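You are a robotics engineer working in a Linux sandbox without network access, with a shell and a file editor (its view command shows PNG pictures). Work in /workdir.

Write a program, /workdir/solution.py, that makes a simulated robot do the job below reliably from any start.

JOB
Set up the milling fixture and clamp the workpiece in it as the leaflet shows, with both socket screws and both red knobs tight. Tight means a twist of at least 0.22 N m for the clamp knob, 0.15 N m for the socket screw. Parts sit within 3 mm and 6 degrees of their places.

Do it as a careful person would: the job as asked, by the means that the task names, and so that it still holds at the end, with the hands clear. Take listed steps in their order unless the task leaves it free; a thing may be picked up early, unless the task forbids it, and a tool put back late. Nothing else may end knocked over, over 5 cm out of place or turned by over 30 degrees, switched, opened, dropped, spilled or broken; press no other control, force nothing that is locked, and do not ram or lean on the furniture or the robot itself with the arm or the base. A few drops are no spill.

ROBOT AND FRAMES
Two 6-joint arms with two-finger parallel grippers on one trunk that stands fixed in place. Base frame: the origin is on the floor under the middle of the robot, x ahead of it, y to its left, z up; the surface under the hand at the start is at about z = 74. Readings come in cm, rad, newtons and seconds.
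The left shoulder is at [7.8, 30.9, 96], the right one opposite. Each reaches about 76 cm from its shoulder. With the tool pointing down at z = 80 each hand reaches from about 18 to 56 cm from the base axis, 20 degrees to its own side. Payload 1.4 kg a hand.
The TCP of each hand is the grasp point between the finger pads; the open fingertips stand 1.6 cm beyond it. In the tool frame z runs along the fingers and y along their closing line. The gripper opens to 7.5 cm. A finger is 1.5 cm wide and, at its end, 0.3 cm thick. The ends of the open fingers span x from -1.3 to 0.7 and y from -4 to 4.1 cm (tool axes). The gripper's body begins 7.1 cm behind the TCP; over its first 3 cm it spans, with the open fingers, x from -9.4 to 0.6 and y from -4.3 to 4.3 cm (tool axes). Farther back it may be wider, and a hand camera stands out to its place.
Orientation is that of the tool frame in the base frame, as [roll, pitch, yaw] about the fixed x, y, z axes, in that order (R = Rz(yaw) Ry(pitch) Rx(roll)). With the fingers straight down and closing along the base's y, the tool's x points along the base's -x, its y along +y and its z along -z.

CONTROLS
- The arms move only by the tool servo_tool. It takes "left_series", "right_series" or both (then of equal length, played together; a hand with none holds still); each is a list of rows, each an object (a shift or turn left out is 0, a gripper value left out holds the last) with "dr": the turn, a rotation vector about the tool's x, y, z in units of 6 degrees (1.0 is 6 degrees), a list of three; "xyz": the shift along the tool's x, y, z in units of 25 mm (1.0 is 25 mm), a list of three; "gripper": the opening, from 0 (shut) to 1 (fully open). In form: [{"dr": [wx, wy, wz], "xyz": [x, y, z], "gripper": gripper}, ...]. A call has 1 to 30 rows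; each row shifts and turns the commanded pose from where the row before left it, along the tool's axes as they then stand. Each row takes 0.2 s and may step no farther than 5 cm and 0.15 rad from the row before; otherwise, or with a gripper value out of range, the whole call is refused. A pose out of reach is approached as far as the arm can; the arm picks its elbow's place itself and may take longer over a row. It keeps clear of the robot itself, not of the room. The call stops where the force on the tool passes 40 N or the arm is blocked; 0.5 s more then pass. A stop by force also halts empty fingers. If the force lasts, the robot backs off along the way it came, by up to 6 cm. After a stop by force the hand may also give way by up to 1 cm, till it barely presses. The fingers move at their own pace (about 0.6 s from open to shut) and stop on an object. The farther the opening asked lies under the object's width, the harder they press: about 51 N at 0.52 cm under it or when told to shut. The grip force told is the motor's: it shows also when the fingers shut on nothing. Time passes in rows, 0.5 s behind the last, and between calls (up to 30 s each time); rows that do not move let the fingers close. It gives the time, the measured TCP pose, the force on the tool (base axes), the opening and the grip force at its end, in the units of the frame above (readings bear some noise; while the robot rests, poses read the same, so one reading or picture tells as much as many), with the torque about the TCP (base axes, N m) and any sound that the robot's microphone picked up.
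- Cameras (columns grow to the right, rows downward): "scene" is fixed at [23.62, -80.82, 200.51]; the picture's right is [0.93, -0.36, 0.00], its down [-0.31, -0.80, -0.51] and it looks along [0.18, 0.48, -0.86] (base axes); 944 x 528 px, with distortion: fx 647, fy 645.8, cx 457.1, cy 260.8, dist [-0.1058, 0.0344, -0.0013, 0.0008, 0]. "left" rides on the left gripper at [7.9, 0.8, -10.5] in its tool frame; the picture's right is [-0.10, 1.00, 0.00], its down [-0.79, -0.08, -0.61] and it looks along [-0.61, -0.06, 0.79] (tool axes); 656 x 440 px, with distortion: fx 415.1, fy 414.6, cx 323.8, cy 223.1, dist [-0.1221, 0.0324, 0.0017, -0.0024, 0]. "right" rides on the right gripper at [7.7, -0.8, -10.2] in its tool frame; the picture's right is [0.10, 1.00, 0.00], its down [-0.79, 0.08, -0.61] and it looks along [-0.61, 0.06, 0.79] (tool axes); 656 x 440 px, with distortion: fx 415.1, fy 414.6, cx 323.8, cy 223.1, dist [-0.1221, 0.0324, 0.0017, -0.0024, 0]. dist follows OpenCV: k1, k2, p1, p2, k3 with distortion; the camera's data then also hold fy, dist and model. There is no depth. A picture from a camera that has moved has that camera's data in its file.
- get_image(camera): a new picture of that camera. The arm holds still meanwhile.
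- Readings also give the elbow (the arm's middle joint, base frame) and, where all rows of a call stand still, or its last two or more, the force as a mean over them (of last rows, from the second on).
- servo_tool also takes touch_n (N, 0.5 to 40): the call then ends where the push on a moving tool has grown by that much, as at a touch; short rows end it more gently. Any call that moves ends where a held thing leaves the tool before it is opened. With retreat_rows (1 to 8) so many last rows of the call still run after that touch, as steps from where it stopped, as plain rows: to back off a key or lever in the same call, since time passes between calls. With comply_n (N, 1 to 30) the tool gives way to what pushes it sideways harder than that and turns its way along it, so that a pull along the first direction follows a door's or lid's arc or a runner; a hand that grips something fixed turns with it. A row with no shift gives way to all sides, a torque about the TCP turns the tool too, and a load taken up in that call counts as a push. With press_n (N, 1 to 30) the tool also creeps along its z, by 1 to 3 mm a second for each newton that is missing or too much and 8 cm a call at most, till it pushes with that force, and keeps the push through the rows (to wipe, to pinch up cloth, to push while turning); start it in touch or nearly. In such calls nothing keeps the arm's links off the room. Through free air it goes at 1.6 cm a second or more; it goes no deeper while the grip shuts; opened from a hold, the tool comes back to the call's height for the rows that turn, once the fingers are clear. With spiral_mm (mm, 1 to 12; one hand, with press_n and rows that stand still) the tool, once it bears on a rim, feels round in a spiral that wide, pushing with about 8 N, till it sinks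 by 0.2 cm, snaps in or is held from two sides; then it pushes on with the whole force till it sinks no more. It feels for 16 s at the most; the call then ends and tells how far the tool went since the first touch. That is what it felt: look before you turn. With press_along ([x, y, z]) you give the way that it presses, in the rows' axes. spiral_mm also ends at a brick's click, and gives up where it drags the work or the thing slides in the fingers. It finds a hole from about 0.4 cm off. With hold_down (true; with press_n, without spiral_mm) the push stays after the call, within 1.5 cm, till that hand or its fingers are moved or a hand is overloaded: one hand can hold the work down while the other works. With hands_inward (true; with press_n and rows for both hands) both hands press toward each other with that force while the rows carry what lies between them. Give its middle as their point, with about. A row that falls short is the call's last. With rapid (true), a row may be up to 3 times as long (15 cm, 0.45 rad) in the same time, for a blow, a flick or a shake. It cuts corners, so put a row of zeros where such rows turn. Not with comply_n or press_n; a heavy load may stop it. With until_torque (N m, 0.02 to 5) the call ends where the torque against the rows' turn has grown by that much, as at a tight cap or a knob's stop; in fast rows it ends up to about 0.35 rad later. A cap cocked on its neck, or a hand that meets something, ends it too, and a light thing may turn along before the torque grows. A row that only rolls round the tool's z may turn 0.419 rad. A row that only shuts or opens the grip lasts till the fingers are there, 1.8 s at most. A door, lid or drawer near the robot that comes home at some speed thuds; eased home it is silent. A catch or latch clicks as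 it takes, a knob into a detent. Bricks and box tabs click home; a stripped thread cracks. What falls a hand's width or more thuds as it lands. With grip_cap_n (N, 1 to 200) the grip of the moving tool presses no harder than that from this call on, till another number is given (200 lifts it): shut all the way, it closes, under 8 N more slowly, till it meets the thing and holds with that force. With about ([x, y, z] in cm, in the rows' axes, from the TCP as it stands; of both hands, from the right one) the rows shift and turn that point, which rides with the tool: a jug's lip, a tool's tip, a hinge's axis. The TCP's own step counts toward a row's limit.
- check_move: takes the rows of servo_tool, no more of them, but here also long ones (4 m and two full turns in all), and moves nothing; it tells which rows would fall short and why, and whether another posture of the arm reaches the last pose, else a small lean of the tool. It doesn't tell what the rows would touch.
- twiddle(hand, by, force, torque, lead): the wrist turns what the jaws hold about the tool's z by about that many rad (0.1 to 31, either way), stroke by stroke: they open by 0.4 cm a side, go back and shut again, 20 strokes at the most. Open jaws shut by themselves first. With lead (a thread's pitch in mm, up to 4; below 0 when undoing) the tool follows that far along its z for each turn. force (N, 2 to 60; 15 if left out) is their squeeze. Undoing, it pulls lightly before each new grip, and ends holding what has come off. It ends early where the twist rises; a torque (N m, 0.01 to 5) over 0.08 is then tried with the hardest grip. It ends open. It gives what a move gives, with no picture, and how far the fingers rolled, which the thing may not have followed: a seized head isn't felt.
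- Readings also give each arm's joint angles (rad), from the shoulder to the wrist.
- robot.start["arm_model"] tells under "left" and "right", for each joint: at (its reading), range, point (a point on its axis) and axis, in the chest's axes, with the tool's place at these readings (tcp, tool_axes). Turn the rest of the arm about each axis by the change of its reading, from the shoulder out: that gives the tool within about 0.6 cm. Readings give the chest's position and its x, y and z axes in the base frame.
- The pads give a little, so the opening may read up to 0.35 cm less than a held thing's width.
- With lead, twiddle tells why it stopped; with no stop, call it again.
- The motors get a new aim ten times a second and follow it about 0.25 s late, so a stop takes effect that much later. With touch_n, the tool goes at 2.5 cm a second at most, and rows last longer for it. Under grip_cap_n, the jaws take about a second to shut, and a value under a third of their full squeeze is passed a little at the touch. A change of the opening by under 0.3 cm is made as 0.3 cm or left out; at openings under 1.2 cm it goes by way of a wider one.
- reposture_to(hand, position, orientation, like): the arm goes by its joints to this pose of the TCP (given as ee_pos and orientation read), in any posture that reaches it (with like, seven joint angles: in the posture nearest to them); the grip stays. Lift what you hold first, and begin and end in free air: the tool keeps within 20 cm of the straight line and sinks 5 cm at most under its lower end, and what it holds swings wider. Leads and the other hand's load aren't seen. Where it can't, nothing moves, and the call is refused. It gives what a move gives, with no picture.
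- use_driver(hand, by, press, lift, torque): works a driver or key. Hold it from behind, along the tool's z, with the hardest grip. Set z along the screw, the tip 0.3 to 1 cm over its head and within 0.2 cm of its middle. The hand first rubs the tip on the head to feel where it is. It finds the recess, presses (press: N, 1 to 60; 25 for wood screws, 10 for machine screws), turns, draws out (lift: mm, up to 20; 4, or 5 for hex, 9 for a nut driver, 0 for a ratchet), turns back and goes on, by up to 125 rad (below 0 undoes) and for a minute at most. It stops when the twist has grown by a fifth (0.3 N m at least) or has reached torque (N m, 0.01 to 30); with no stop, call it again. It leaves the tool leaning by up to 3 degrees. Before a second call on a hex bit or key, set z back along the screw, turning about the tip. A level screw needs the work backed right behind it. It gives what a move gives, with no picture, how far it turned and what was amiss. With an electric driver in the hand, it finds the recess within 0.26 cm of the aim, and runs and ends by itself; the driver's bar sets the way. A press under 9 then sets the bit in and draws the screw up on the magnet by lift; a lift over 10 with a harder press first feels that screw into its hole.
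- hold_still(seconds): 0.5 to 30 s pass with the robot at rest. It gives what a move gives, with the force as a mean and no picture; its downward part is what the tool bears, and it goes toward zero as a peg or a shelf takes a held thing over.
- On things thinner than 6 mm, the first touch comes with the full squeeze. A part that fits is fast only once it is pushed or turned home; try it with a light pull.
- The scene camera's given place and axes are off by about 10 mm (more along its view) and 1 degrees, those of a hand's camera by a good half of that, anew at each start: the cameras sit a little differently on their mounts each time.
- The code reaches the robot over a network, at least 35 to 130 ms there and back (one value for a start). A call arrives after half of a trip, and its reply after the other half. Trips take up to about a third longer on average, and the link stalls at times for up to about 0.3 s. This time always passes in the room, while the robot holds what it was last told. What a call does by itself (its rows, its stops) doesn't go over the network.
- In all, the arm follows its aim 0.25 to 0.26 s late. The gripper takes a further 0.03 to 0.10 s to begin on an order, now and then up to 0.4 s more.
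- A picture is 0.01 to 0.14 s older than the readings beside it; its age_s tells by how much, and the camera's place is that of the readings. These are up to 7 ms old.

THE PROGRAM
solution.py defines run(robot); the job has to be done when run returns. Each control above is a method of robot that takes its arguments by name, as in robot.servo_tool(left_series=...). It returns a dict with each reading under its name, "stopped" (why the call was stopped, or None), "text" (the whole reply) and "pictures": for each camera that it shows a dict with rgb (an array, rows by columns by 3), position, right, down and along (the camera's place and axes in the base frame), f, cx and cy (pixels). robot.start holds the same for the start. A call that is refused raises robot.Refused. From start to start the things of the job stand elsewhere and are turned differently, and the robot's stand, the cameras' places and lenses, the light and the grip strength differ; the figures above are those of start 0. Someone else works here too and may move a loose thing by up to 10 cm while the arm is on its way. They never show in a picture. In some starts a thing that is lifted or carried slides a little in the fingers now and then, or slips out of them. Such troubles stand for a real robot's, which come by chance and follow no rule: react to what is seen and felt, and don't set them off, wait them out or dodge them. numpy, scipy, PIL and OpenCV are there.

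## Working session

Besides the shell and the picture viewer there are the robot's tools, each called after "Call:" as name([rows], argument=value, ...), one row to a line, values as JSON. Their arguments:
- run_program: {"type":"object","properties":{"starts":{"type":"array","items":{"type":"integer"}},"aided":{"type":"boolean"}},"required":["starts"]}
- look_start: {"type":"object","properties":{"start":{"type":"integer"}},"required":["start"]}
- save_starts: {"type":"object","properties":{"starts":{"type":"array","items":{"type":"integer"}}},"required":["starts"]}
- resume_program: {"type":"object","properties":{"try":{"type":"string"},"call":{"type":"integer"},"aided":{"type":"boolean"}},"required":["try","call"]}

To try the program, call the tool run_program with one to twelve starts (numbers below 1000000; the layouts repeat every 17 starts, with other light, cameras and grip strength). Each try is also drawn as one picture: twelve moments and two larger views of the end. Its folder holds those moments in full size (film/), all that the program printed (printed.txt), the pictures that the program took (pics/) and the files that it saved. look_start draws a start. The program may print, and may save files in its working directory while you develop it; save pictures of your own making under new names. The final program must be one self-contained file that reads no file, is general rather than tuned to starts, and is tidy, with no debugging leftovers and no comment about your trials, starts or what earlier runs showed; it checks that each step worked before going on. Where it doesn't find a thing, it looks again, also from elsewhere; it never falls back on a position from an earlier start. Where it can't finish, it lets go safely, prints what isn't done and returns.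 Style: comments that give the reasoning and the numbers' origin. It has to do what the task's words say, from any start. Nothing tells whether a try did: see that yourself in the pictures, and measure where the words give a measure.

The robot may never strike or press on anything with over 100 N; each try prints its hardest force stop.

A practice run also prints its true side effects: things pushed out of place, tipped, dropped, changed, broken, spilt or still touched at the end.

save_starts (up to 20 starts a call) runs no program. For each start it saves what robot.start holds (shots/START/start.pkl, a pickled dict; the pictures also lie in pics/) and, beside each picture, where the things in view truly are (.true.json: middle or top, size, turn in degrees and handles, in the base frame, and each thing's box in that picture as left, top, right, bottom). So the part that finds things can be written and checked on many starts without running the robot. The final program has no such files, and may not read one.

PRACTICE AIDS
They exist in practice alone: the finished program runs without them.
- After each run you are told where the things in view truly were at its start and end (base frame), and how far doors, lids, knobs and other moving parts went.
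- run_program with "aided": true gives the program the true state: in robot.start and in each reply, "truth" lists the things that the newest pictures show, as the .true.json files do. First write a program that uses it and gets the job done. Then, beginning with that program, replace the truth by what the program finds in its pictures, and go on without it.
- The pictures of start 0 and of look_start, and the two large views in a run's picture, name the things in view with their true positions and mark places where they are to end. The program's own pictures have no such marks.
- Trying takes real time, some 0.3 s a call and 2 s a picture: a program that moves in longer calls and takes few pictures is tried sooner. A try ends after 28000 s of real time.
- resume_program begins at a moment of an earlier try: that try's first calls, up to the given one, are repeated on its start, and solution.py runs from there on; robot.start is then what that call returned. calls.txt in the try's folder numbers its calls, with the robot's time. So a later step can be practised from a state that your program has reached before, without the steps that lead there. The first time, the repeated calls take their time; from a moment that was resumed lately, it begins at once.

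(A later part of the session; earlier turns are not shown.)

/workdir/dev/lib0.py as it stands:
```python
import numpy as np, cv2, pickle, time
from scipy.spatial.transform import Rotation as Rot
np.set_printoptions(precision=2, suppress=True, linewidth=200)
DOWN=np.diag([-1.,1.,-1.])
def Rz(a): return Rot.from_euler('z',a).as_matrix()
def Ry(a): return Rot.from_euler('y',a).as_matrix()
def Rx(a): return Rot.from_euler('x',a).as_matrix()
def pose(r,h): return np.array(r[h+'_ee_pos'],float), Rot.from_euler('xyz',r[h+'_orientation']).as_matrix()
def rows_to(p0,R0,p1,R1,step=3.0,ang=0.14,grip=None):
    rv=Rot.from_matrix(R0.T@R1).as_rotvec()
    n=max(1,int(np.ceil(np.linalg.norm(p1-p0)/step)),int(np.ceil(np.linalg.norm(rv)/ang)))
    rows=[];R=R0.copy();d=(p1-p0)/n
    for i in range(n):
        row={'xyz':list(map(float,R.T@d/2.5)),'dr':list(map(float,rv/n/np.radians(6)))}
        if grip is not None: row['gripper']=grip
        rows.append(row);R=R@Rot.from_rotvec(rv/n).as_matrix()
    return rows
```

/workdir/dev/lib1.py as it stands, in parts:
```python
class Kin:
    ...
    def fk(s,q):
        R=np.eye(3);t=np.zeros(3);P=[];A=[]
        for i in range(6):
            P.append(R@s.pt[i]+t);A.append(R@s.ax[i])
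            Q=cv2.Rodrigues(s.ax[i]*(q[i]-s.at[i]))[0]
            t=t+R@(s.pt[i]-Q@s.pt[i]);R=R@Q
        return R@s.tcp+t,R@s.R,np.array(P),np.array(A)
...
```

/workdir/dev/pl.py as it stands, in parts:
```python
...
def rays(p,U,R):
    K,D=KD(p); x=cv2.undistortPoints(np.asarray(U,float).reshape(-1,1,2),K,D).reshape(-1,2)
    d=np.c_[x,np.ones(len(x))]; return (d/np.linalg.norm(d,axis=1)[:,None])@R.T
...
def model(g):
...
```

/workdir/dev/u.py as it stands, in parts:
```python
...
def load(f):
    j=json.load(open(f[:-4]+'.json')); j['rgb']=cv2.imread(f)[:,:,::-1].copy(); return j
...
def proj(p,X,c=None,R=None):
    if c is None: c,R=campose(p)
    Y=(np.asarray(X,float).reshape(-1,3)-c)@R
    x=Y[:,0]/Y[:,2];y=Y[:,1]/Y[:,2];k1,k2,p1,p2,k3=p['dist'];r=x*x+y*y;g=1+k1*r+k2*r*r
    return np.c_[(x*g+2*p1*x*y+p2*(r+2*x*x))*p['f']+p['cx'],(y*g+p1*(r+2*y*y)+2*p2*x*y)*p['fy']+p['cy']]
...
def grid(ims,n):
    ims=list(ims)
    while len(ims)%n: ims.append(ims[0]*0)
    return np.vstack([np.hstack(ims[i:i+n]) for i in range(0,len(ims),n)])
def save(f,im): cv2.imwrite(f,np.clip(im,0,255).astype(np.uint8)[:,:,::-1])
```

View /workdir/v/a.png

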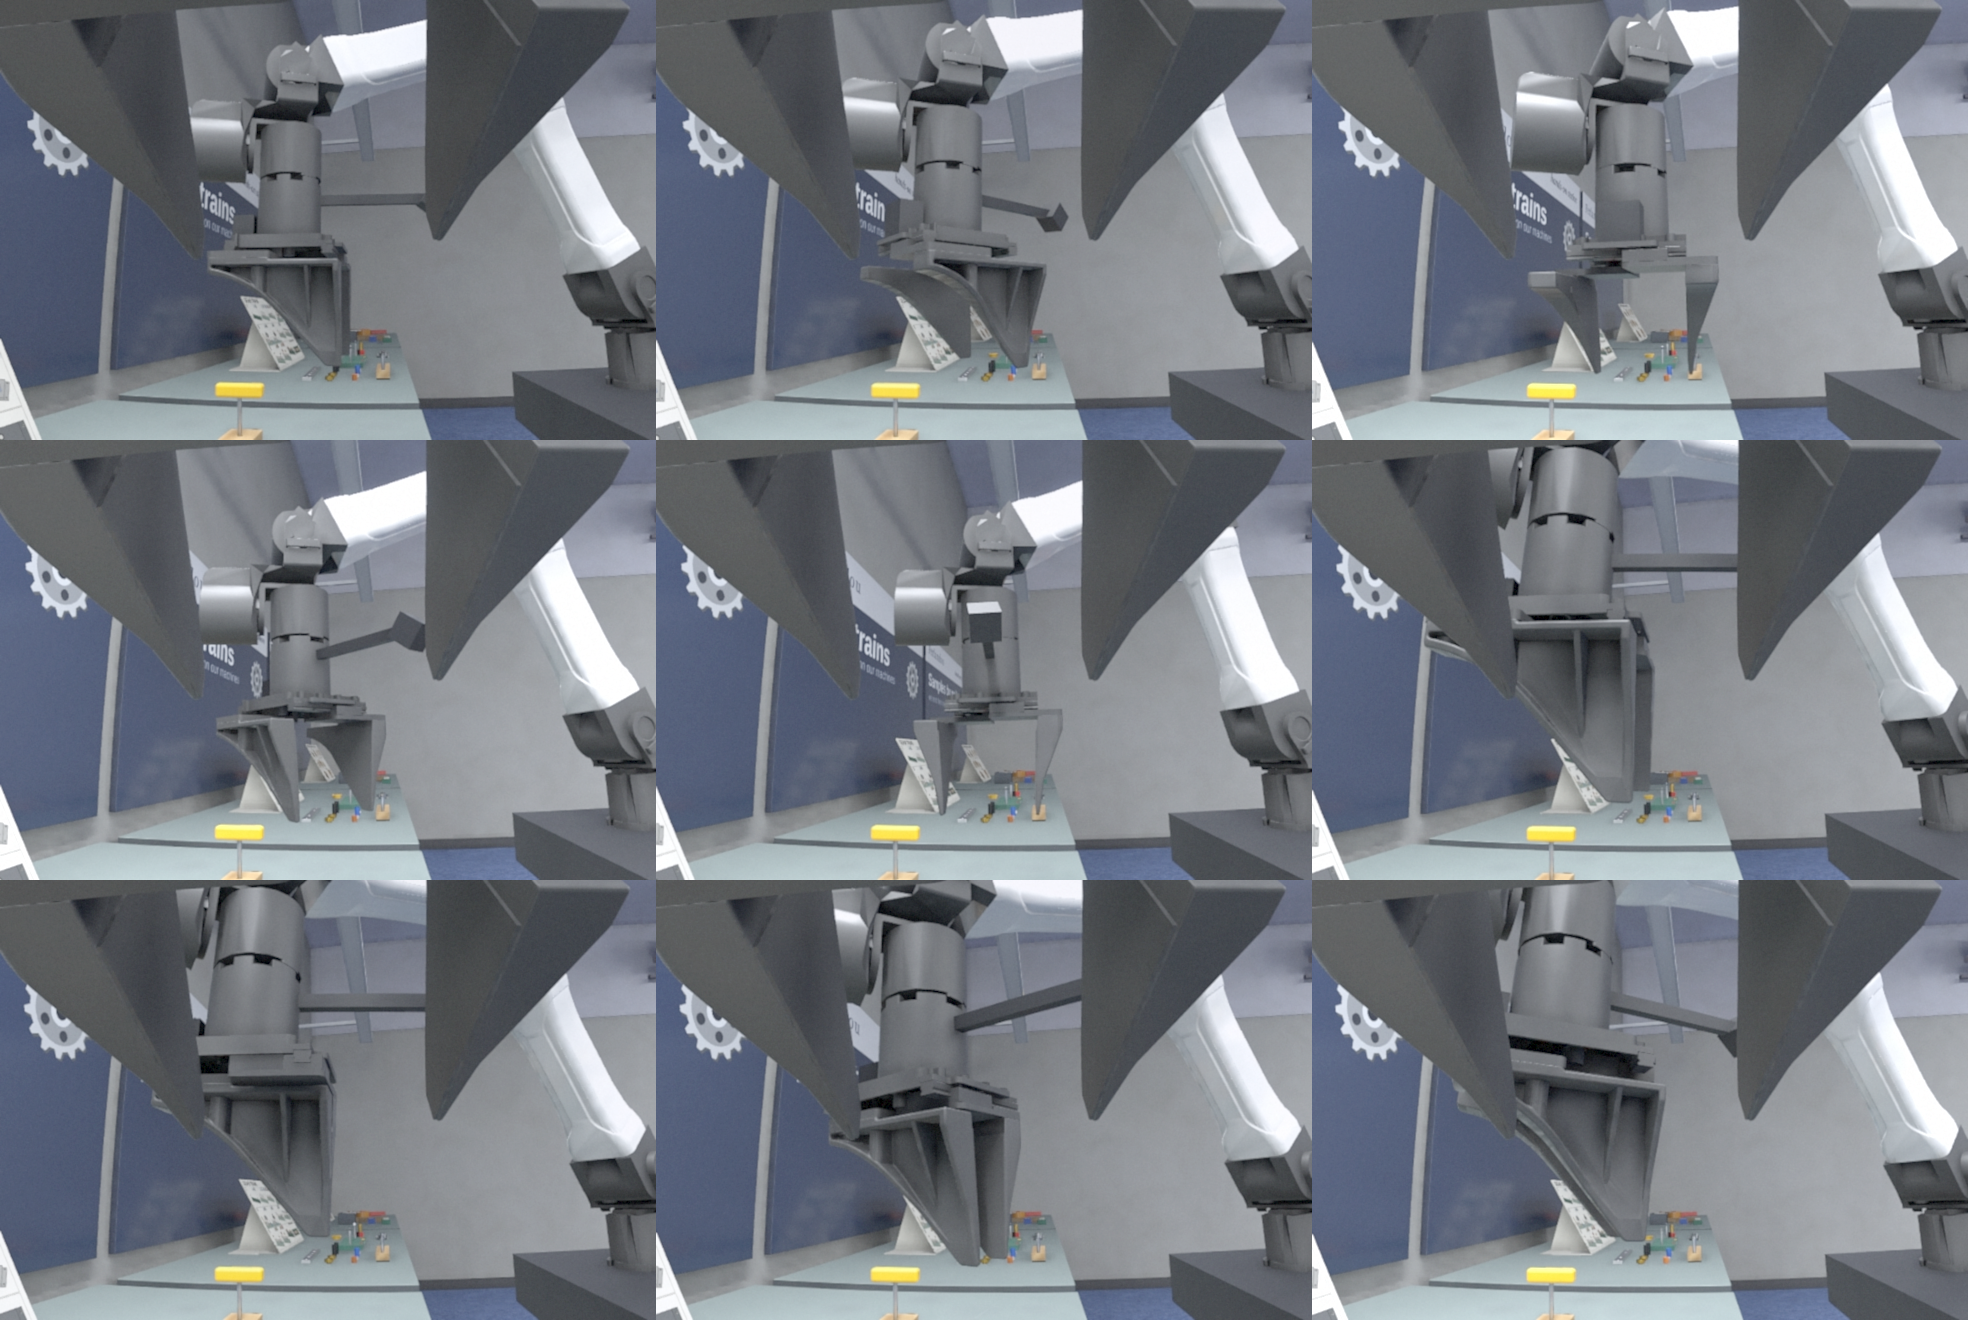

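```bash
cd /workdir
cat > dev/tip.py <<'EOF'
from u import *
def tips(ims,p):
    g=np.percentile([cv2.GaussianBlur(i.astype(np.float32).mean(2),(0,0),.6) for i in ims],75,axis=0).astype(np.float32)
    out=[]
    for x0,x1 in ((160,290),(370,500)):
        w=g[120:260,x0:x1]; bg=np.median(w[:15]); fg=np.percentile(w[-30:],20)
        a=np.clip((bg-w)/(bg-fg),0,1)
        n,L,S,C=cv2.connectedComponentsWithStats((a>.5).astype(np.uint8)); k=1+S[1:,4].argmax()
        top=S[k,1]; col=np.nonzero(L[top+1]==k)[0].mean()
        ci=int(round(col))
        bg=np.median(w[top-8:top-3,ci-8:ci+9]); fg=np.percentile(w[top+4:top+10,ci-2:ci+3],30)
        a=np.clip((bg-w[top-4:top+8,ci-10:ci+11])/(bg-fg),0,1)
        pr=a[:,9:12].mean(1); i=np.argmax(pr>.5); v=top-4+i-(pr[i]-.5)/(pr[i]-pr[i-1])
        rows=np.clip(a-.2,0,.6); cen=(rows*np.arange(-10,11)).sum(1)/(rows.sum(1)+1e-9)
        u=ci+np.interp(v+3,np.arange(top-4,top+8),cen)
        out.append([x0+u,120+v])
    return np.array(out),g
if __name__=='__main__':
    T={};V=[]
    for s in (0,1,6):
        for h in ('right','left'):
            fs=sorted(glob.glob(f'runs/006_start{s}/pics/*{h}.png'))[7:]
            ims=[load(f)['rgb'] for f in fs]
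            t,g=tips(ims,None);T[s,h]=t
            print(s,h,t.ravel(),np.std([tips(ims[i::4],None)[0].ravel() for i in range(4)],0))
            for u in t:
                x,y=np.round(u).astype(int); w=cv2.resize(g[y-15:y+35,x-20:x+20],None,fx=4,fy=4,interpolation=cv2.INTER_CUBIC); V.append(np.dstack([w*1.5]*3))
    pickle.dump(T,open('dev/tips.pkl','wb')); save('v/a.png',grid(V,6))
EOF
python3 dev/tip.py
cat > dev/kid3.py <<'EOF'
from u import *
exec(open('dev/lib0.py').read());exec(open('dev/lib1.py').read())
from pl import rays
DATA=pickle.load(open('dev/D3.pkl','rb'));T=pickle.load(open('dev/tips.pkl','rb'))
for s in (0,1,6):
    m,chest,log=pickle.load(open(f'runs/006_start{s}/log.pkl','rb')); K={h:Kin(m[h],np.array(chest)) for h in m}
    G={}
    for h in K:
        S=DATA[s,h];G[h]=(np.mean([d['tc'] for d in S],0),Rot.from_matrix([d['Rc'] for d in S]).mean().as_matrix())
        for d in S: d['L']=np.linalg.cholesky(np.linalg.inv(np.linalg.inv(d['A']+1e-3*np.eye(6))*.5+np.diag([.02]*3+[.0005]*3)**2)).T
    def errs(v):
        out=[]
        for h,w in (('right',v[:12]),('left',v[12:24])):
          for d in DATA[s,h]:
            p,R,_,_=K[h].fk(d['q']+w[:6]*.03-np.array([3,1.35,.3,.2,2,.9])*.001*np.sign(d['qc']-d['q']))
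            c=p+R@(G[h][0]+w[6:9]*.6)-v[24:27]*[1,1,.3];Q=R@G[h][1]@cv2.Rodrigues(w[9:12]*.01)[0]
            out.append(d['L']@np.r_[c-d['c'],cv2.Rodrigues(Q@d['R'].T)[0].ravel()])
        return np.concatenate(out)
    r=least_squares(lambda v:np.r_[errs(v),v],np.zeros(27),loss='soft_l1',f_scale=2);v=r.x
    sd=np.sqrt(np.diag(np.linalg.inv(r.jac.T@r.jac)))
    print(s,r.cost,'plate',v[24:]*[1,1,.3],sd[24:]*[1,1,.3])
    for h,w,e in (('right',v[:12],sd[:12]),('left',v[12:24],sd[12:24])):
        c=G[h][0]+w[6:9]*.6;R=G[h][1]@cv2.Rodrigues(w[9:12]*.01)[0]
        d=rays(DATA[s,h][0]['l']['pic'],T[s,h],R)
        a=d[1]/d[1,2]-d[0]/d[0,2]; t=7.8/np.linalg.norm(a)
        print('   ',h,'off',w[:6]*30,'+-',e[:6]*30,'tips',c+d[0]/d[0,2]*t,c+d[1]/d[1,2]*t,'+-',e[6:9]*.6)
EOF
python3 dev/kid3.py
```

```text
0 right [223.63 174.5  431.91 193.38] [0.03 0.02 0.02 0.02]
0 left [217.31 199.25 458.74 180.3 ] [0.05 0.18 0.04 0.08]
1 right [200.92 149.87 434.8  169.74] [0.06 0.04 0.04 0.03]
1 left [222.53 203.42 457.8  181.38] [0.01 0.04 0.02 0.01]
6 right [208.66 151.23 428.18 169.11] [0.05 0.1  0.07 0.04]
6 left [213.78 167.96 434.34 148.12] [0.01 0.04 0.01 0.01]
0 603.5252224949921 plate [ 0.61  0.19 -0.4 ] [0.02 0.03 0.04]
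    right off [  1.51   5.05   2.92 -33.53  -6.91  -7.23] +- [ 0.64  0.91  1.32  1.1   0.49 10.  ] tips [ 0.68 -3.9   1.47] [0.68 3.9  1.47] +- [0.02 0.13 0.03]
    left off [-34.94  13.33   7.42   1.5  -44.07 -17.79] +- [0.55 1.11 1.29 1.13 0.46 9.85] tips [ 0.58 -3.88  1.62] [0.57 3.92 1.62] +- [0.01 0.12 0.03]
1 355.3859463610412 plate [ 0.31 -0.27 -0.05] [0.02 0.02 0.03]
    right off [ -5.56   8.87  -3.69   0.79   9.76 -21.93] +- [0.47 0.86 0.99 0.84 0.38 9.48] tips [ 0.61 -3.93  1.38] [0.64 3.87 1.38] +- [0.01 0.11 0.03]
    left off [ -6.83   3.38   1.25 -10.32 -20.6   18.95] +- [ 0.49  0.75  1.05  0.98  0.36 10.42] tips [ 0.59 -3.96  1.43] [0.65 3.84 1.43] +- [0.01 0.13 0.02]
6 1404.0521131478627 plate [ 0.64 -0.86 -0.07] [0.03 0.03 0.05]
    right off [-47.95   7.31  -4.32  18.7  -46.14   7.33] +- [0.84 0.99 1.33 1.25 0.52 9.58] tips [ 0.54 -3.95  1.63] [0.61 3.85 1.63] +- [0.02 0.12 0.04]
    left off [ 19.3   -3.21   4.89 -60.06   3.93  44.03] +- [ 0.57  1.31  1.58  1.47  0.56 10.46] tips [ 0.65 -4.    1.35] [0.68 3.8  1.35] +- [0.02 0.13 0.03]
```

View /workdir/v/a.png

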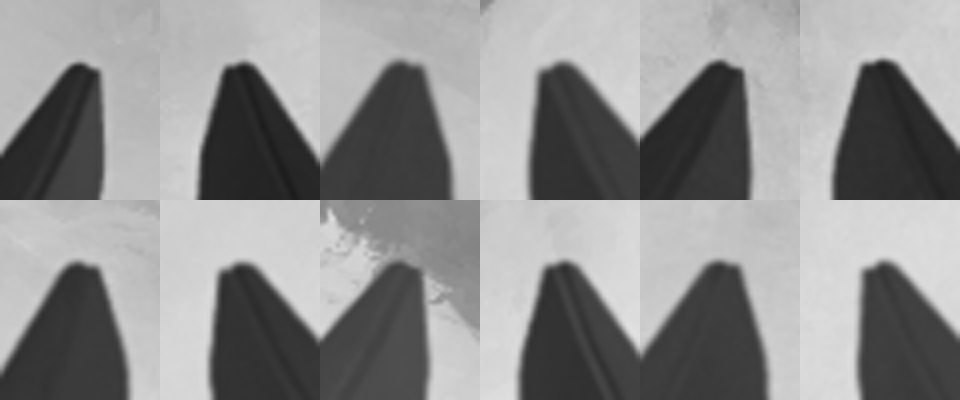

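```bash
cd /workdir; cat > dev/kid4.py <<'EOF'
from u import *
exec(open('dev/lib0.py').read());exec(open('dev/lib1.py').read())
DATA=pickle.load(open('dev/D3.pkl','rb'));T=pickle.load(open('dev/tips.pkl','rb'))
def rv(v): return Rot.from_rotvec(v).as_matrix()
def fkv(k,Q,ex=None):
    n=len(Q);R=np.tile(np.eye(3),(n,1,1));t=np.zeros((n,3));P=[];A=[]
    for i in range(6):
        P.append(R@k.pt[i]+t);A.append(R@k.ax[i])
        M=rv(np.outer(Q[:,i]-k.at[i],k.ax[i]))
        if ex is not None: M=rv(ex[i])@M
        t=t+np.einsum('nij,nj->ni',R,k.pt[i]-M@k.pt[i]);R=R@M
    return R@k.tcp+t,R@k.R,P,A
groups={'off':(6,.03),'ct':(3,.6),'cr':(3,.01),'bk':(6,.001),'grav':(6,.004),'bt':(3,.3),'br':(2,.01),'ax':(18,.005),'ecc':(12,.005),'sc':(6,.01)}
glob_={'pl':(3,1.),'yaw':(1,.02),'scale':(1,.005)}
for s in (0,1,6):
    m,chest,log=pickle.load(open(f'runs/006_start{s}/log.pkl','rb')); K={h:Kin(m[h],np.array(chest)) for h in m}
    G={}
    for h in K:
        S=DATA[s,h];Q=np.array([d['q'] for d in S]); p,R,P,A=fkv(K[h],Q)
        pts=[(P[1]+P[2])/2,(P[2]+P[3])/2,P[3]*.5+P[4]*.5,P[5]*.5+p*.5]; ms=[1.4,1.0,.8,.9]; first=[1,2,3,5]
        g=np.array([sum(mm*(np.cross(x-P[j],[0,0,-.0981])*A[j]).sum(1) for x,mm,f in zip(pts,ms,first) if f>=j) for j in range(6)]).T
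        G[h]=dict(tc=np.mean([d['tc'] for d in S],0),Rc=Rot.from_matrix([d['Rc'] for d in S]).mean().as_matrix(),Q=Q,g=g,sg=np.sign(np.array([d['qc'] for d in S])-Q),c=np.array([d['c'] for d in S]),R=np.array([d['R'] for d in S]),C=S[0]['C'],pic=S[0]['l']['pic'],
          L=np.array([np.linalg.cholesky(np.linalg.inv(np.linalg.inv(d['A']+1e-3*np.eye(6))*.5+np.diag([.02]*3+[.0005]*3)**2)).T for d in S]))
    for extra in ([],['yaw'],['scale'],['grav'],['bt'],['br'],['ax'],['ecc'],['sc'],['yaw','scale','grav']):
        use=['off','ct','cr','pl']+extra
        def unpack(v):
            i=0;o={}
            for h in ('right','left',''):
                for k,(n,sd) in (groups if h else glob_).items():
                    if k in use: o[h,k]=v[i:i+n]*sd;i+=n
                    else: o[h,k]=np.zeros(n)
            return o,i
        def errs(v):
            o,_=unpack(v);out=[]
            for h in K:
                g=G[h];Q=g['Q']
                p,R,_,_=fkv(K[h],Q+o[h,'off']-(np.array([3,1.35,.3,.2,2,.9])*.001+o[h,'bk'])*g['sg']+o[h,'grav']*g['g']*[0,1,1,3,3,3]+o[h,'ecc'][:6]*np.sin(2*Q)+o[h,'ecc'][6:]*np.cos(2*Q)+o[h,'sc']*Q,o[h,'ax'].reshape(6,3) if 'ax' in use else None)
                B=rv(np.r_[o[h,'br'],0]);p=(p-K[h].pt[0])@B.T+K[h].pt[0]+o[h,'bt'];R=B@R
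                tc=g['tc']+o[h,'ct'];Rc=g['Rc']@rv(o[h,'cr'])
                Y=rv([0,0,o['','yaw'][0]])
                c=((p+R@tc-g['C']-o['','pl'])@Y)*(1+o['','scale'])+g['C'];M=Y.T@R@Rc
                out.append(np.einsum('nij,nj->ni',g['L'],np.c_[c-g['c'],Rot.from_matrix(M@g['R'].transpose(0,2,1)).as_rotvec()]).ravel())
                out.append((proj(g['pic'],[[.62,-3.9,1.48],[.62,3.9,1.48]],tc,Rc)-T[s,h]).ravel()/1.)
            return np.concatenate(out)
        n=unpack(np.zeros(999))[1]
        r=least_squares(lambda v:np.r_[errs(v),v],np.zeros(n),loss='soft_l1',f_scale=2);o,_=unpack(r.x)
        print(s,extra,round(r.cost),o['','pl'],[(1000*o[h,k]).round().astype(int).tolist() for k in extra for h in ('right','left','') if (h,k) in o and k not in('ax','ecc')])
EOF
time python3 dev/kid4.py
```

```text
0 [] 606 [ 0.61  0.2  -0.36] []
0 ['yaw'] 433 [ 0.58  0.49 -0.31] [[14]]
0 ['scale'] 606 [ 0.61  0.2  -0.36] [[0]]
0 ['grav'] 478 [ 0.43 -0.17 -0.24] [[0, 1, 1, 0, 2, -3], [0, 0, 1, 1, -2, -1]]
0 ['bt'] 429 [ 0.44 -0.1  -0.3 ] [[-473, -73, 55], [400, 82, -29]]
0 ['br'] 532 [ 0.54  0.3  -0.29] [[-5, -9], [2, 0]]
0 ['ax'] 466 [ 0.5   0.31 -0.33] []
0 ['ecc'] 434 [ 0.37 -0.2  -0.16] []
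0 ['sc'] 454 [ 0.42 -0.22 -0.22] [[4, 7, -2, -2, -3, 1], [-2, -2, 1, -2, 6, 0]]
0 ['yaw', 'scale', 'grav'] 412 [ 0.45  0.33 -0.15] [[12], [1], [0, 1, 1, 0, 0, -1], [0, 0, 0, 1, -1, -1]]
1 [] 358 [ 0.31 -0.27 -0.08] []
1 ['yaw'] 338 [ 0.32 -0.35 -0.07] [[-4]]
1 ['scale'] 358 [ 0.31 -0.27 -0.08] [[0]]
1 ['grav'] 329 [ 0.19 -0.22  0.02] [[0, 0, 0, 1, 1, 1], [0, 1, 0, 1, 2, 0]]
1 ['bt'] 337 [ 0.3  -0.17 -0.07] [[112, 30, 34], [-141, -15, -28]]
1 ['br'] 317 [ 0.3  -0.29 -0.14] [[-4, 2], [7, 2]]
1 ['ax'] 291 [ 0.29 -0.29 -0.17] []
1 ['ecc'] 312 [ 0.19 -0.21 -0.01] []
1 ['sc'] 325 [ 0.21 -0.19 -0.02] [[0, 4, 2, 1, -2, 0], [0, 1, -4, -5, -5, 0]]
1 ['yaw', 'scale', 'grav'] 313 [ 0.23 -0.42  0.03] [[-5], [-3], [0, 1, 0, 1, 2, 0], [0, 1, 0, 2, 2, -1]]
6 [] 1409 [ 0.64 -0.86 -0.05] []
6 ['yaw'] 604 [ 0.75 -1.8  -0.19] [[-38]]
6 ['scale'] 1408 [ 0.64 -0.86 -0.06] [[-2]]
6 ['grav'] 1093 [ 0.31 -0.21  0.29] [[0, 0, 0, 0, -4, 1], [0, 3, -3, -1, 5, 4]]
6 ['bt'] 558 [ 0.61 -0.08 -0.26] [[891, -288, -110], [-1376, 298, 134]]
6 ['br'] 1232 [ 0.65 -1.05  0.01] [[9, -1], [5, -21]]
6 ['ax'] 960 [ 0.48 -0.7  -0.19] []
6 ['ecc'] 907 [0.36 0.   0.28] []
6 ['sc'] 959 [0.41 0.01 0.17] [[-7, 0, 7, 6, 11, -1], [4, 4, -14, -6, -11, 0]]
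6 ['yaw', 'scale', 'grav'] 538 [ 0.49 -1.81  0.13] [[-38], [-1], [0, 1, 1, -1, 0, -2], [0, 1, -3, 2, 0, 0]]
real	0m15.600s
user	0m30.838s
sys	0m0.088s
```

```bash
cd /workdir
mkdir -p dev/src; cat > dev/src/00_head.py <<'EOF'
"""Set up the milling fixture and clamp the workpiece, in the leaflet's order."""
import itertools

import cv2
import numpy as np
from scipy.optimize import least_squares
from scipy.spatial.transform import Rotation

cv2.setNumThreads(1)
EX, EY, EZ = np.eye(3)
DOWN = np.diag([-1., 1., -1.])      # fingers down, closing along y, camera toward the robot
rad = np.radians


class Trouble(Exception):
    """A step didn't work; the message says which."""


# --------------------------------------------------------------------------- poses
# A pose is a 4 x 4 matrix; most helpers also take stacks of them.

def turn(axis, angle):
    """Rotation matrices about coordinate axis 0, 1 or 2."""
    angle = np.asarray(angle, float)
    i, j = (axis + 1) % 3, (axis + 2) % 3
    R = np.zeros(angle.shape + (3, 3))
    R[..., axis, axis] = 1
    R[..., i, i] = R[..., j, j] = np.cos(angle)
    R[..., j, i] = np.sin(angle)
    R[..., i, j] = -np.sin(angle)
    return R


def rot(vector):
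    return Rotation.from_rotvec(vector).as_matrix()


def rotvec(R):
    return Rotation.from_matrix(R).as_rotvec()


def pose(p=(0, 0, 0), R=np.eye(3)):
    p, R = np.asarray(p, float), np.asarray(R, float)
    T = np.zeros(np.broadcast_shapes(p.shape[:-1], R.shape[:-2]) + (4, 4))
    T[..., :3, :3], T[..., :3, 3], T[..., 3, 3] = R, p, 1
    return T


def inv(T):
    R = np.swapaxes(T[..., :3, :3], -1, -2)
    return pose(-(R @ T[..., :3, 3:])[..., 0], R)


def apply(T, X):
    """Points X (n x 3) carried by the pose or poses T."""
    return np.asarray(X, float) @ np.swapaxes(T[..., :3, :3], -1, -2) + T[..., None, :3, 3]


def shifted(T, d):
    return pose(T[..., :3, 3] + d, T[..., :3, :3])


def nudged(T, v):
    """T shifted by v[:3] and turned about its own origin by v[3:], in the outer axes."""
    return pose(T[:3, 3] + v[:3], rot(v[3:]) @ T[:3, :3])


def gap(A, B):
    """The nudge that takes B to A."""
    turned = A[..., :3, :3] @ np.swapaxes(B[..., :3, :3], -1, -2)
    return np.concatenate([A[..., :3, 3] - B[..., :3, 3], rotvec(turned)], -1)


def about(point, R):
    """The motion that turns by R about a point."""
    return pose(point - R @ point, R)


def norm(v):
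    return np.linalg.norm(v, axis=-1)


def unit(v):
    v = np.asarray(v, float)
    return v / np.maximum(norm(v), 1e-12)[..., None]


def wrap(angle, period=2 * np.pi):
    return (angle + period / 2) % period - period / 2


def attitude(heading, tilt, roll=0.):
    """Tool axes: fingers down, rolled, then tipped forward along a heading (rad)."""
    return turn(2, heading) @ turn(1, -np.asarray(tilt)) @ turn(2, roll) @ DOWN


EOF
cat > dev/src/10_chain.py <<'EOF'
# --------------------------------------------------------------------------- arm geometry

class Chain:
    """Closed-form kinematics of one arm, with lengths taken from robot.start["arm_model"].

    The angles used here are the same for both arms: heading, three pitches in the arm's
    plane, a swing out of that plane and the roll. The last two axes meet in one point.
    """

    def __init__(self, model, chest):
        real = [i for i, a in enumerate(model["axis"]) if norm(np.array(a)) > .5]
        point = np.array(model["point"])[real] + chest
        axis = unit(np.array(model["axis"])[real])
        tool = pose(model["tcp"] + chest, rot(rotvec(np.array(model["tool_axes"]).T)))
        self.base = np.r_[point[0, :2], point[1, 2]]
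        wrist = point[4] + axis[4] * ((point[5] - point[4]) @ axis[4])
        self.lengths = norm(np.diff([self.base, *point[1:4], wrist], axis=0))
        self.wrist = apply(inv(tool), [wrist])[0]
        now = self.angles(tool)
        sign = np.sign((self.axes(now)[1] * axis).sum(1))
        ends = now[:, None] + sign[:, None] * (np.array(model["range"])[real]
                                               - np.array(model["at"])[real, None])
        self.low, self.high = ends.min(1), ends.max(1)
        self.low[2] = .12       # the elbow stays bent: stretched, a pose no longer fixes its angle

    def joints(self, q):
        """Shoulder, elbow, wrist-pitch and wrist points for the angles q (... x 6)."""
        lean = np.cumsum(q[..., 1:4], -1)
        zero = np.zeros(q.shape[:-1] + (1,))
        out = self.lengths[0] + np.concatenate([zero, np.cumsum(self.lengths[1:] * np.sin(lean), -1)], -1)
        up = np.concatenate([zero, np.cumsum(self.lengths[1:] * np.cos(lean), -1)], -1)
        return self.base + np.stack([out * np.cos(q[..., :1]), out * np.sin(q[..., :1]), up], -1)

    def tool(self, q):
        R = (turn(2, q[..., 0]) @ turn(1, q[..., 1:4].sum(-1) - np.pi)
             @ turn(0, q[..., 4]) @ turn(2, q[..., 5]) @ DOWN)
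        return pose(self.joints(q)[..., 3, :] - R @ self.wrist, R)

    def angles(self, T):
        """The elbow-up angles for tool poses T; the elbow is 0 where they lie too far."""
        offset, upper, fore, last = self.lengths
        w = apply(T, [self.wrist])[..., 0, :] - self.base
        heading = np.arctan2(w[..., 1], w[..., 0])
        M = turn(2, -heading) @ T[..., :3, :3] @ DOWN
        pitch = np.arctan2(M[..., 0, 2], M[..., 2, 2])
        out = norm(w[..., :2]) - offset + last * np.sin(pitch)
        up = w[..., 2] + last * np.cos(pitch)
        elbow = np.arccos(np.clip((out ** 2 + up ** 2 - upper ** 2 - fore ** 2) / (2 * upper * fore), -1, 1))
        shoulder = np.arctan2(out, up) - np.arctan2(fore * np.sin(elbow), upper + fore * np.cos(elbow))
        return np.stack([heading, shoulder, elbow, pitch + np.pi - shoulder - elbow,
                         np.arcsin(np.clip(-M[..., 1, 2], -1, 1)),
                         np.arctan2(M[..., 1, 0], M[..., 1, 1])], -1)

    def slack(self, q):
        """How far the joint nearest to its end still is from it (rad)."""
        return np.minimum(q - self.low, self.high - q).min(-1)

    def axes(self, q):
        """A point on each joint's axis, and its direction."""
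        P = self.joints(q)
        plane = turn(2, q[0]) @ turn(1, q[1:4].sum() - np.pi)
        return (np.array([self.base, P[0], P[1], P[2], P[3], P[3]]),
                np.array([EZ, plane[:, 1], plane[:, 1], plane[:, 1], plane[:, 0],
                          (plane @ turn(0, q[4]))[:, 2]]))

    def jacobian(self, q, point):
        """Speed of a point of the hand (cm) and its turning, for each joint's speed."""
        at, along = self.axes(q)
        return np.vstack([np.cross(along, point - at).T, along.T])

    def levers(self, q):
        """How far the arm's weight hangs out beyond each pitch joint (m); it loads the gears."""
        lean = np.cumsum(q[..., 1:4], -1)
        reach = self.lengths[1:] * np.sin(lean) / 100
        hand = reach[..., 2] * (1 + 1.3 * np.cos(q[..., 4]))
        zero = 0 * hand
        return np.stack([zero, 1.4 * reach[..., 0] + reach[..., 1] + .6 * hand,
                         reach[..., 1] + .6 * hand, .6 * hand,
                         .06 * np.sin(q[..., 4]) * np.cos(lean[..., 2]), zero], -1)


EOF
cat > dev/e1.py <<'EOF'
import pickle
np.set_printoptions(precision=2, suppress=True, linewidth=200)
def run(robot):
    rng=np.random.default_rng(3); log=[]
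    D=np.array([7,28,16,23,18,17])*1e-3
    for h,sg in (('right',-1),('left',1)):
        ch=Chain(robot.start['arm_model'][h],np.array(robot.start['chest position']))
        rd=lambda r:pose(r[h+'_ee_pos'],Rotation.from_euler('xyz',r[h+'_orientation']).as_matrix())
        cmd=rd(robot.start)
        print(ch.lengths,ch.wrist,ch.low,ch.high,gap(ch.tool(ch.angles(cmd)),cmd))
        def follow(qs,**k):
            nonlocal cmd
            rows=[]
            for q in qs:
                T=ch.tool(q);d=inv(cmd)@T;cmd=T
                rows.append({'xyz':(d[:3,3]/2.5).tolist(),'dr':(rotvec(d[:3,:3])/rad(6)).tolist()})
            for i in range(0,len(rows),30): r=robot.servo_tool(**{h+'_series':rows[i:i+30]},**k)
            if r['stopped'] or 'reach' in r['text']: print(r['stopped'],[l for l in r['text'].split('\n') if 'reach' in l])
            return r
        def line(q0,q1):
            n=1
            while True:
                qs=np.linspace(q0,q1,n+1);T=ch.tool(qs);g=gap(T[1:],T[:-1])
                if norm(g[:,:3]).max()<4.5 and norm(g[:,3:]).max()<.14: return list(qs[1:])
                n+=1
        n=0
        while n<50:
            az=rng.uniform(-.5,.5);r_=rng.uniform(28,64)
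            T=pose([6+r_*np.cos(az),sg*30+r_*np.sin(az),rng.uniform(89,93)],attitude(az+rng.uniform(-.8,.8),rng.uniform(-.3,.8),rng.uniform(-.7,.7)))
            q=ch.angles(T)
            if ch.slack(q)<.1 or T[1,3]*sg<18: continue
            d=rng.choice([-1,1],6)
            qb=q-d*(.025+D)
            path=line(ch.angles(cmd),qb)
            if ch.tool(np.array(path))[:,2,3].min()<86: continue
            r=follow(path+[qb]+[q+d*(D-.025*(1-k/5)) for k in range(6)]+[q+d*D]*(3 if n%2 else 1))
            log.append(dict(h=h,q=q,d=d,qc=q+d*D,qm=ch.angles(rd(r)),F=r[h+'_ft_force'],M=r[h+'_wrist_torque'],n=n))
            if n%10==9:
                r=robot.hold_still(seconds=3);log[-1]['F2']=r[h+'_ft_force'];log[-1]['M2']=r[h+'_wrist_torque'];log[-1]['qm2']=ch.angles(rd(r))
            n+=1
        follow(line(ch.angles(cmd),ch.angles(pose([28,sg*42,97],attitude(0,.2)))))
    pickle.dump((robot.start['arm_model'],robot.start['chest position'],log),open('log.pkl','wb'))
EOF
cat > dev/build.sh <<'EOF'
#!/bin/bash
cd /workdir; cat dev/src/*.py "$@" > solution.py; cat dev/src/*.py > dev/sol.py; python3 -m py_compile solution.py
EOF
chmod +x dev/build.sh; dev/build.sh dev/e1.py
```

```text
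(no output)
```

Call:
run_program(starts=[0,9])

```text
start 0: the program crashed; ended at 47 s after 13 calls; force stops 0; side effects: none; picture: runs/008_start0/film.png
truly, at the start (base frame, cm): rest button middle [56.0, 19.0, 75.2], turned -86.0 degrees; rest button middle [43.6, 13.3, 75.2], turned -178.0 degrees; shoulder pin middle [61.1, 23.4, 75.9], turned 106.0 degrees; shoulder pin middle [54.6, 13.0, 75.9], turned 173.0 degrees; heel post middle [32.3, 36.0, 76.1], turned 127.0 degrees; heel post middle [37.0, 10.3, 76.1], turned -26.0 degrees; tooling ball middle [62.5, 30.4, 76.1], turned -54.0 degrees; aluminum workpiece middle [62.9, 9.9, 74.9], turned -131.0 degrees; strap clamp middle [31.6, -9.9, 74.6], turned 115.0 degrees; thick washer middle [56.5, -53.5, 74.4], turned 152.0 degrees; strap clamp middle [34.8, -43.7, 74.6], turned 113.0 degrees; thick washer middle [65.0, -24.8, 74.4], turned -133.0 degrees; setting block middle [46.4, -30.0, 74.8], turned 67.0 degrees; clamp knob middle [36.5, -22.0, 75.2], turned 49.0 degrees; clamp knob middle [44.1, -41.9, 75.2], turned -138.0 degrees; socket screw middle [37.9, -29.4, 74.5], turned -153.0 degrees
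truly, at the end (base frame, cm): rest button middle [56.0, 19.0, 75.2], turned -86.0 degrees; rest button middle [43.6, 13.3, 75.2], turned -178.0 degrees; shoulder pin middle [61.1, 23.4, 75.9], turned 106.0 degrees; shoulder pin middle [54.6, 13.0, 75.9], turned 173.0 degrees; heel post middle [32.3, 36.0, 76.1], turned 127.0 degrees; heel post middle [37.0, 10.3, 76.1], turned -26.0 degrees; tooling ball middle [62.5, 30.4, 76.1], turned -54.0 degrees; aluminum workpiece middle [62.9, 9.9, 74.9], turned -131.0 degrees; strap clamp middle [31.6, -9.9, 74.6], turned 115.0 degrees; thick washer middle [56.5, -53.5, 74.4], turned 152.0 degrees; strap clamp middle [34.8, -43.7, 74.6], turned 113.0 degrees; thick washer middle [65.0, -24.8, 74.4], turned -133.0 degrees; setting block middle [46.4, -30.0, 74.8], turned 67.0 degrees; clamp knob middle [36.5, -22.0, 75.2], turned 49.0 degrees; clamp knob middle [44.1, -41.9, 75.2], turned -138.0 degrees; socket screw middle [37.9, -29.4, 74.5], turned -153.0 degrees
[ 2.   26.4  25.23  7.4 ] [ -4.41  -0.   -16.63] [-2.58 -1.54  0.12 -1.3  -1.54 -2.06] [3.02 2.06 2.81 1.78 1.54 2.06] [ 0. -0.  0. -0.  0.  0.]
Traceback (most recent call last):
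  File "solution.py", line 213, in run
    r=follow(path+[qb]+[q+d*(D-.025*(1-k/5)) for k in range(6)]+[q+d*D]*(3 if n%2 else 1))
  File "solution.py", line 194, in follow
    for i in range(0,len(rows),30): r=robot.servo_tool(**{h+'_series':rows[i:i+30]},**k)
                                      ~~~~~~~~~~~~~~~~^^^^^^^^^^^^^^^^^^^^^^^^^^^^^^^^^^
Refused: row 6 steps farther than a row can; nothing moved

start 9: the program crashed; ended at 48 s after 13 calls; force stops 0; side effects: none; picture: runs/008_start9/film.png
truly, at the start (base frame, cm): rest button middle [44.1, 15.7, 75.2], turned -60.0 degrees; rest button middle [36.7, 0.1, 75.2], turned -71.0 degrees; shoulder pin middle [55.7, 22.1, 75.9], turned 135.0 degrees; shoulder pin middle [61.6, 10.7, 75.9], turned -131.0 degrees; heel post middle [36.9, 24.0, 76.1], turned 145.0 degrees; heel post middle [35.3, 30.4, 76.1], turned 138.0 degrees; tooling ball middle [35.8, 34.4, 76.1], turned -30.0 degrees; aluminum workpiece middle [66.5, 20.6, 74.9], turned 119.0 degrees; strap clamp middle [42.7, -20.5, 74.6], turned 158.0 degrees; thick washer middle [68.7, -11.8, 74.4], turned -102.0 degrees; strap clamp middle [38.2, 6.6, 74.6], turned -154.0 degrees; setting block middle [51.8, -20.1, 74.8], turned 166.0 degrees; clamp knob middle [36.4, -50.3, 75.2], turned 159.0 degrees; clamp knob middle [42.4, -11.6, 75.2], turned 87.0 degrees; socket screw middle [55.6, -53.5, 74.5], turned -103.0 degrees; socket screw middle [65.1, -3.8, 74.5], turned -49.0 degrees
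truly, at the end (base frame, cm): rest button middle [44.1, 15.7, 75.2], turned -60.0 degrees; rest button middle [36.7, 0.1, 75.2], turned -71.0 degrees; shoulder pin middle [55.7, 22.1, 75.9], turned 135.0 degrees; shoulder pin middle [61.6, 10.7, 75.9], turned -131.0 degrees; heel post middle [36.9, 24.0, 76.1], turned 145.0 degrees; heel post middle [35.3, 30.4, 76.1], turned 138.0 degrees; tooling ball middle [35.8, 34.4, 76.1], turned -30.0 degrees; aluminum workpiece middle [66.5, 20.6, 74.9], turned 119.0 degrees; strap clamp middle [42.7, -20.5, 74.6], turned 158.0 degrees; thick washer middle [68.7, -11.8, 74.4], turned -102.0 degrees; strap clamp middle [38.2, 6.6, 74.6], turned -154.0 degrees; thick washer middle [49.3, -32.6, 74.4], turned -120.0 degrees; setting block middle [51.8, -20.1, 74.8], turned 166.0 degrees; clamp knob middle [36.4, -50.3, 75.2], turned 159.0 degrees; clamp knob middle [42.4, -11.6, 75.2], turned 87.0 degrees; socket screw middle [55.6, -53.5, 74.5], turned -103.0 degrees
[ 2.   26.4  25.23  7.39] [ -4.4    0.   -16.63] [-2.58 -1.54  0.12 -1.3  -1.54 -2.06] [3.02 2.06 2.81 1.78 1.54 2.06] [-0.  0.  0. -0. -0.  0.]
Traceback (most recent call last):
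  File "solution.py", line 213, in run
    r=follow(path+[qb]+[q+d*(D-.025*(1-k/5)) for k in range(6)]+[q+d*D]*(3 if n%2 else 1))
  File "solution.py", line 194, in follow
    for i in range(0,len(rows),30): r=robot.servo_tool(**{h+'_series':rows[i:i+30]},**k)
                                      ~~~~~~~~~~~~~~~~^^^^^^^^^^^^^^^^^^^^^^^^^^^^^^^^^^
Refused: row 6 steps farther than a row can; nothing moved
```

```bash
cd /workdir; python3 - <<'EOF'
s=open('dev/e1.py').read()
s=s.replace("""            for q in qs:
                T=""","""            qq=[ch.angles(cmd)]
            for q in qs: qq+=line(qq[-1],q)
            for q in qq[1:]:
                T=""")
open('dev/e1.py','w').write(s)
EOF
dev/build.sh dev/e1.py
```

```text
(no output)
```

Call:
run_program(starts=[0,9])

```text
start 0: the program ran to its end; ended at 441 s after 112 calls; force stops 0; side effects: none; picture: runs/009_start0/film.png
truly, at the start (base frame, cm): rest button middle [56.0, 19.0, 75.2], turned -86.0 degrees; rest button middle [43.6, 13.3, 75.2], turned -178.0 degrees; shoulder pin middle [61.1, 23.4, 75.9], turned 106.0 degrees; shoulder pin middle [54.6, 13.0, 75.9], turned 173.0 degrees; heel post middle [32.3, 36.0, 76.1], turned 127.0 degrees; heel post middle [37.0, 10.3, 76.1], turned -26.0 degrees; tooling ball middle [62.5, 30.4, 76.1], turned -54.0 degrees; aluminum workpiece middle [62.9, 9.9, 74.9], turned -131.0 degrees; strap clamp middle [31.6, -9.9, 74.6], turned 115.0 degrees; thick washer middle [56.5, -53.5, 74.4], turned 152.0 degrees; strap clamp middle [34.8, -43.7, 74.6], turned 113.0 degrees; thick washer middle [65.0, -24.8, 74.4], turned -133.0 degrees; setting block middle [46.4, -30.0, 74.8], turned 67.0 degrees; clamp knob middle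 [36.5, -22.0, 75.2], turned 49.0 degrees; clamp knob middle [44.1, -41.9, 75.2], turned -138.0 degrees; socket screw middle [37.9, -29.4, 74.5], turned -153.0 degrees
truly, at the end (base frame, cm): rest button middle [56.0, 19.0, 75.2], turned -86.0 degrees; rest button middle [43.6, 13.3, 75.2], turned -178.0 degrees; shoulder pin middle [61.1, 23.4, 75.9], turned 106.0 degrees; shoulder pin middle [54.6, 13.0, 75.9], turned 173.0 degrees; heel post middle [32.3, 36.0, 76.1], turned 127.0 degrees; heel post middle [37.0, 10.3, 76.1], turned -26.0 degrees; tooling ball middle [62.5, 30.4, 76.1], turned -54.0 degrees; aluminum workpiece middle [62.9, 9.9, 74.9], turned -131.0 degrees; strap clamp middle [31.6, -9.9, 74.6], turned 115.0 degrees; thick washer middle [56.5, -53.5, 74.4], turned 152.0 degrees; strap clamp middle [34.8, -43.7, 74.6], turned 113.0 degrees; thick washer middle [65.0, -24.8, 74.4], turned -133.0 degrees; setting block middle [46.4, -30.0, 74.8], turned 67.0 degrees; clamp knob middle [36.5, -22.0, 75.2], turned 49.0 degrees; clamp knob middle [44.1, -41.9, 75.2], turned -138.0 degrees; socket screw middle [37.9, -29.4, 74.5], turned -153.0 degrees
[ 2.   26.4  25.23  7.4 ] [ -4.41  -0.   -16.63] [-2.58 -1.54  0.12 -1.3  -1.54 -2.06] [3.02 2.06 2.81 1.78 1.54 2.06] [ 0. -0.  0. -0.  0.  0.]
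[ 2.   26.4  25.23  7.41] [ -4.4   -0.   -16.62] [-3.02 -1.54  0.12 -1.3  -1.54 -2.06] [2.58 2.06 2.81 1.78 1.54 2.06] [ 0.  0.  0.  0. -0. -0.]

start 9: the program ran to its end; ended at 445 s after 112 calls; force stops 0; side effects: none; picture: runs/009_start9/film.png
truly, at the start (base frame, cm): rest button middle [44.1, 15.7, 75.2], turned -60.0 degrees; rest button middle [36.7, 0.1, 75.2], turned -71.0 degrees; shoulder pin middle [55.7, 22.1, 75.9], turned 135.0 degrees; shoulder pin middle [61.6, 10.7, 75.9], turned -131.0 degrees; heel post middle [36.9, 24.0, 76.1], turned 145.0 degrees; heel post middle [35.3, 30.4, 76.1], turned 138.0 degrees; tooling ball middle [35.8, 34.4, 76.1], turned -30.0 degrees; aluminum workpiece middle [66.5, 20.6, 74.9], turned 119.0 degrees; strap clamp middle [42.7, -20.5, 74.6], turned 158.0 degrees; thick washer middle [68.7, -11.8, 74.4], turned -102.0 degrees; strap clamp middle [38.2, 6.6, 74.6], turned -154.0 degrees; setting block middle [51.8, -20.1, 74.8], turned 166.0 degrees; clamp knob middle [36.4, -50.3, 75.2], turned 159.0 degrees; clamp knob middle [42.4, -11.6, 75.2], turned 87.0 degrees; socket screw middle [55.6, -53.5, 74.5], turned -103.0 degrees; socket screw middle [65.1, -3.8, 74.5], turned -49.0 degrees
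truly, at the end (base frame, cm): rest button middle [44.1, 15.7, 75.2], turned -60.0 degrees; rest button middle [36.7, 0.1, 75.2], turned -71.0 degrees; shoulder pin middle [55.7, 22.1, 75.9], turned 135.0 degrees; shoulder pin middle [61.6, 10.7, 75.9], turned -131.0 degrees; heel post middle [36.9, 24.0, 76.1], turned 145.0 degrees; heel post middle [35.3, 30.4, 76.1], turned 138.0 degrees; tooling ball middle [35.8, 34.4, 76.1], turned -30.0 degrees; aluminum workpiece middle [66.5, 20.6, 74.9], turned 119.0 degrees; strap clamp middle [42.7, -20.5, 74.6], turned 158.0 degrees; thick washer middle [68.7, -11.8, 74.4], turned -102.0 degrees; strap clamp middle [38.2, 6.6, 74.6], turned -154.0 degrees; thick washer middle [49.3, -32.6, 74.4], turned -120.0 degrees; setting block middle [51.8, -20.1, 74.8], turned 166.0 degrees; clamp knob middle [36.4, -50.3, 75.2], turned 159.0 degrees; clamp knob middle [42.4, -11.6, 75.2], turned 87.0 degrees; socket screw middle [55.6, -53.5, 74.5], turned -103.0 degrees
[ 2.   26.4  25.23  7.39] [ -4.4    0.   -16.63] [-2.58 -1.54  0.12 -1.3  -1.54 -2.06] [3.02 2.06 2.81 1.78 1.54 2.06] [-0.  0.  0. -0. -0.  0.]
[ 2.   26.4  25.22  7.4 ] [ -4.4    0.   -16.63] [-3.02 -1.54  0.12 -1.3  -1.54 -2.06] [2.58 2.06 2.81 1.78 1.54 2.06] [-0.  0.  0. -0. -0. -0.]
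```

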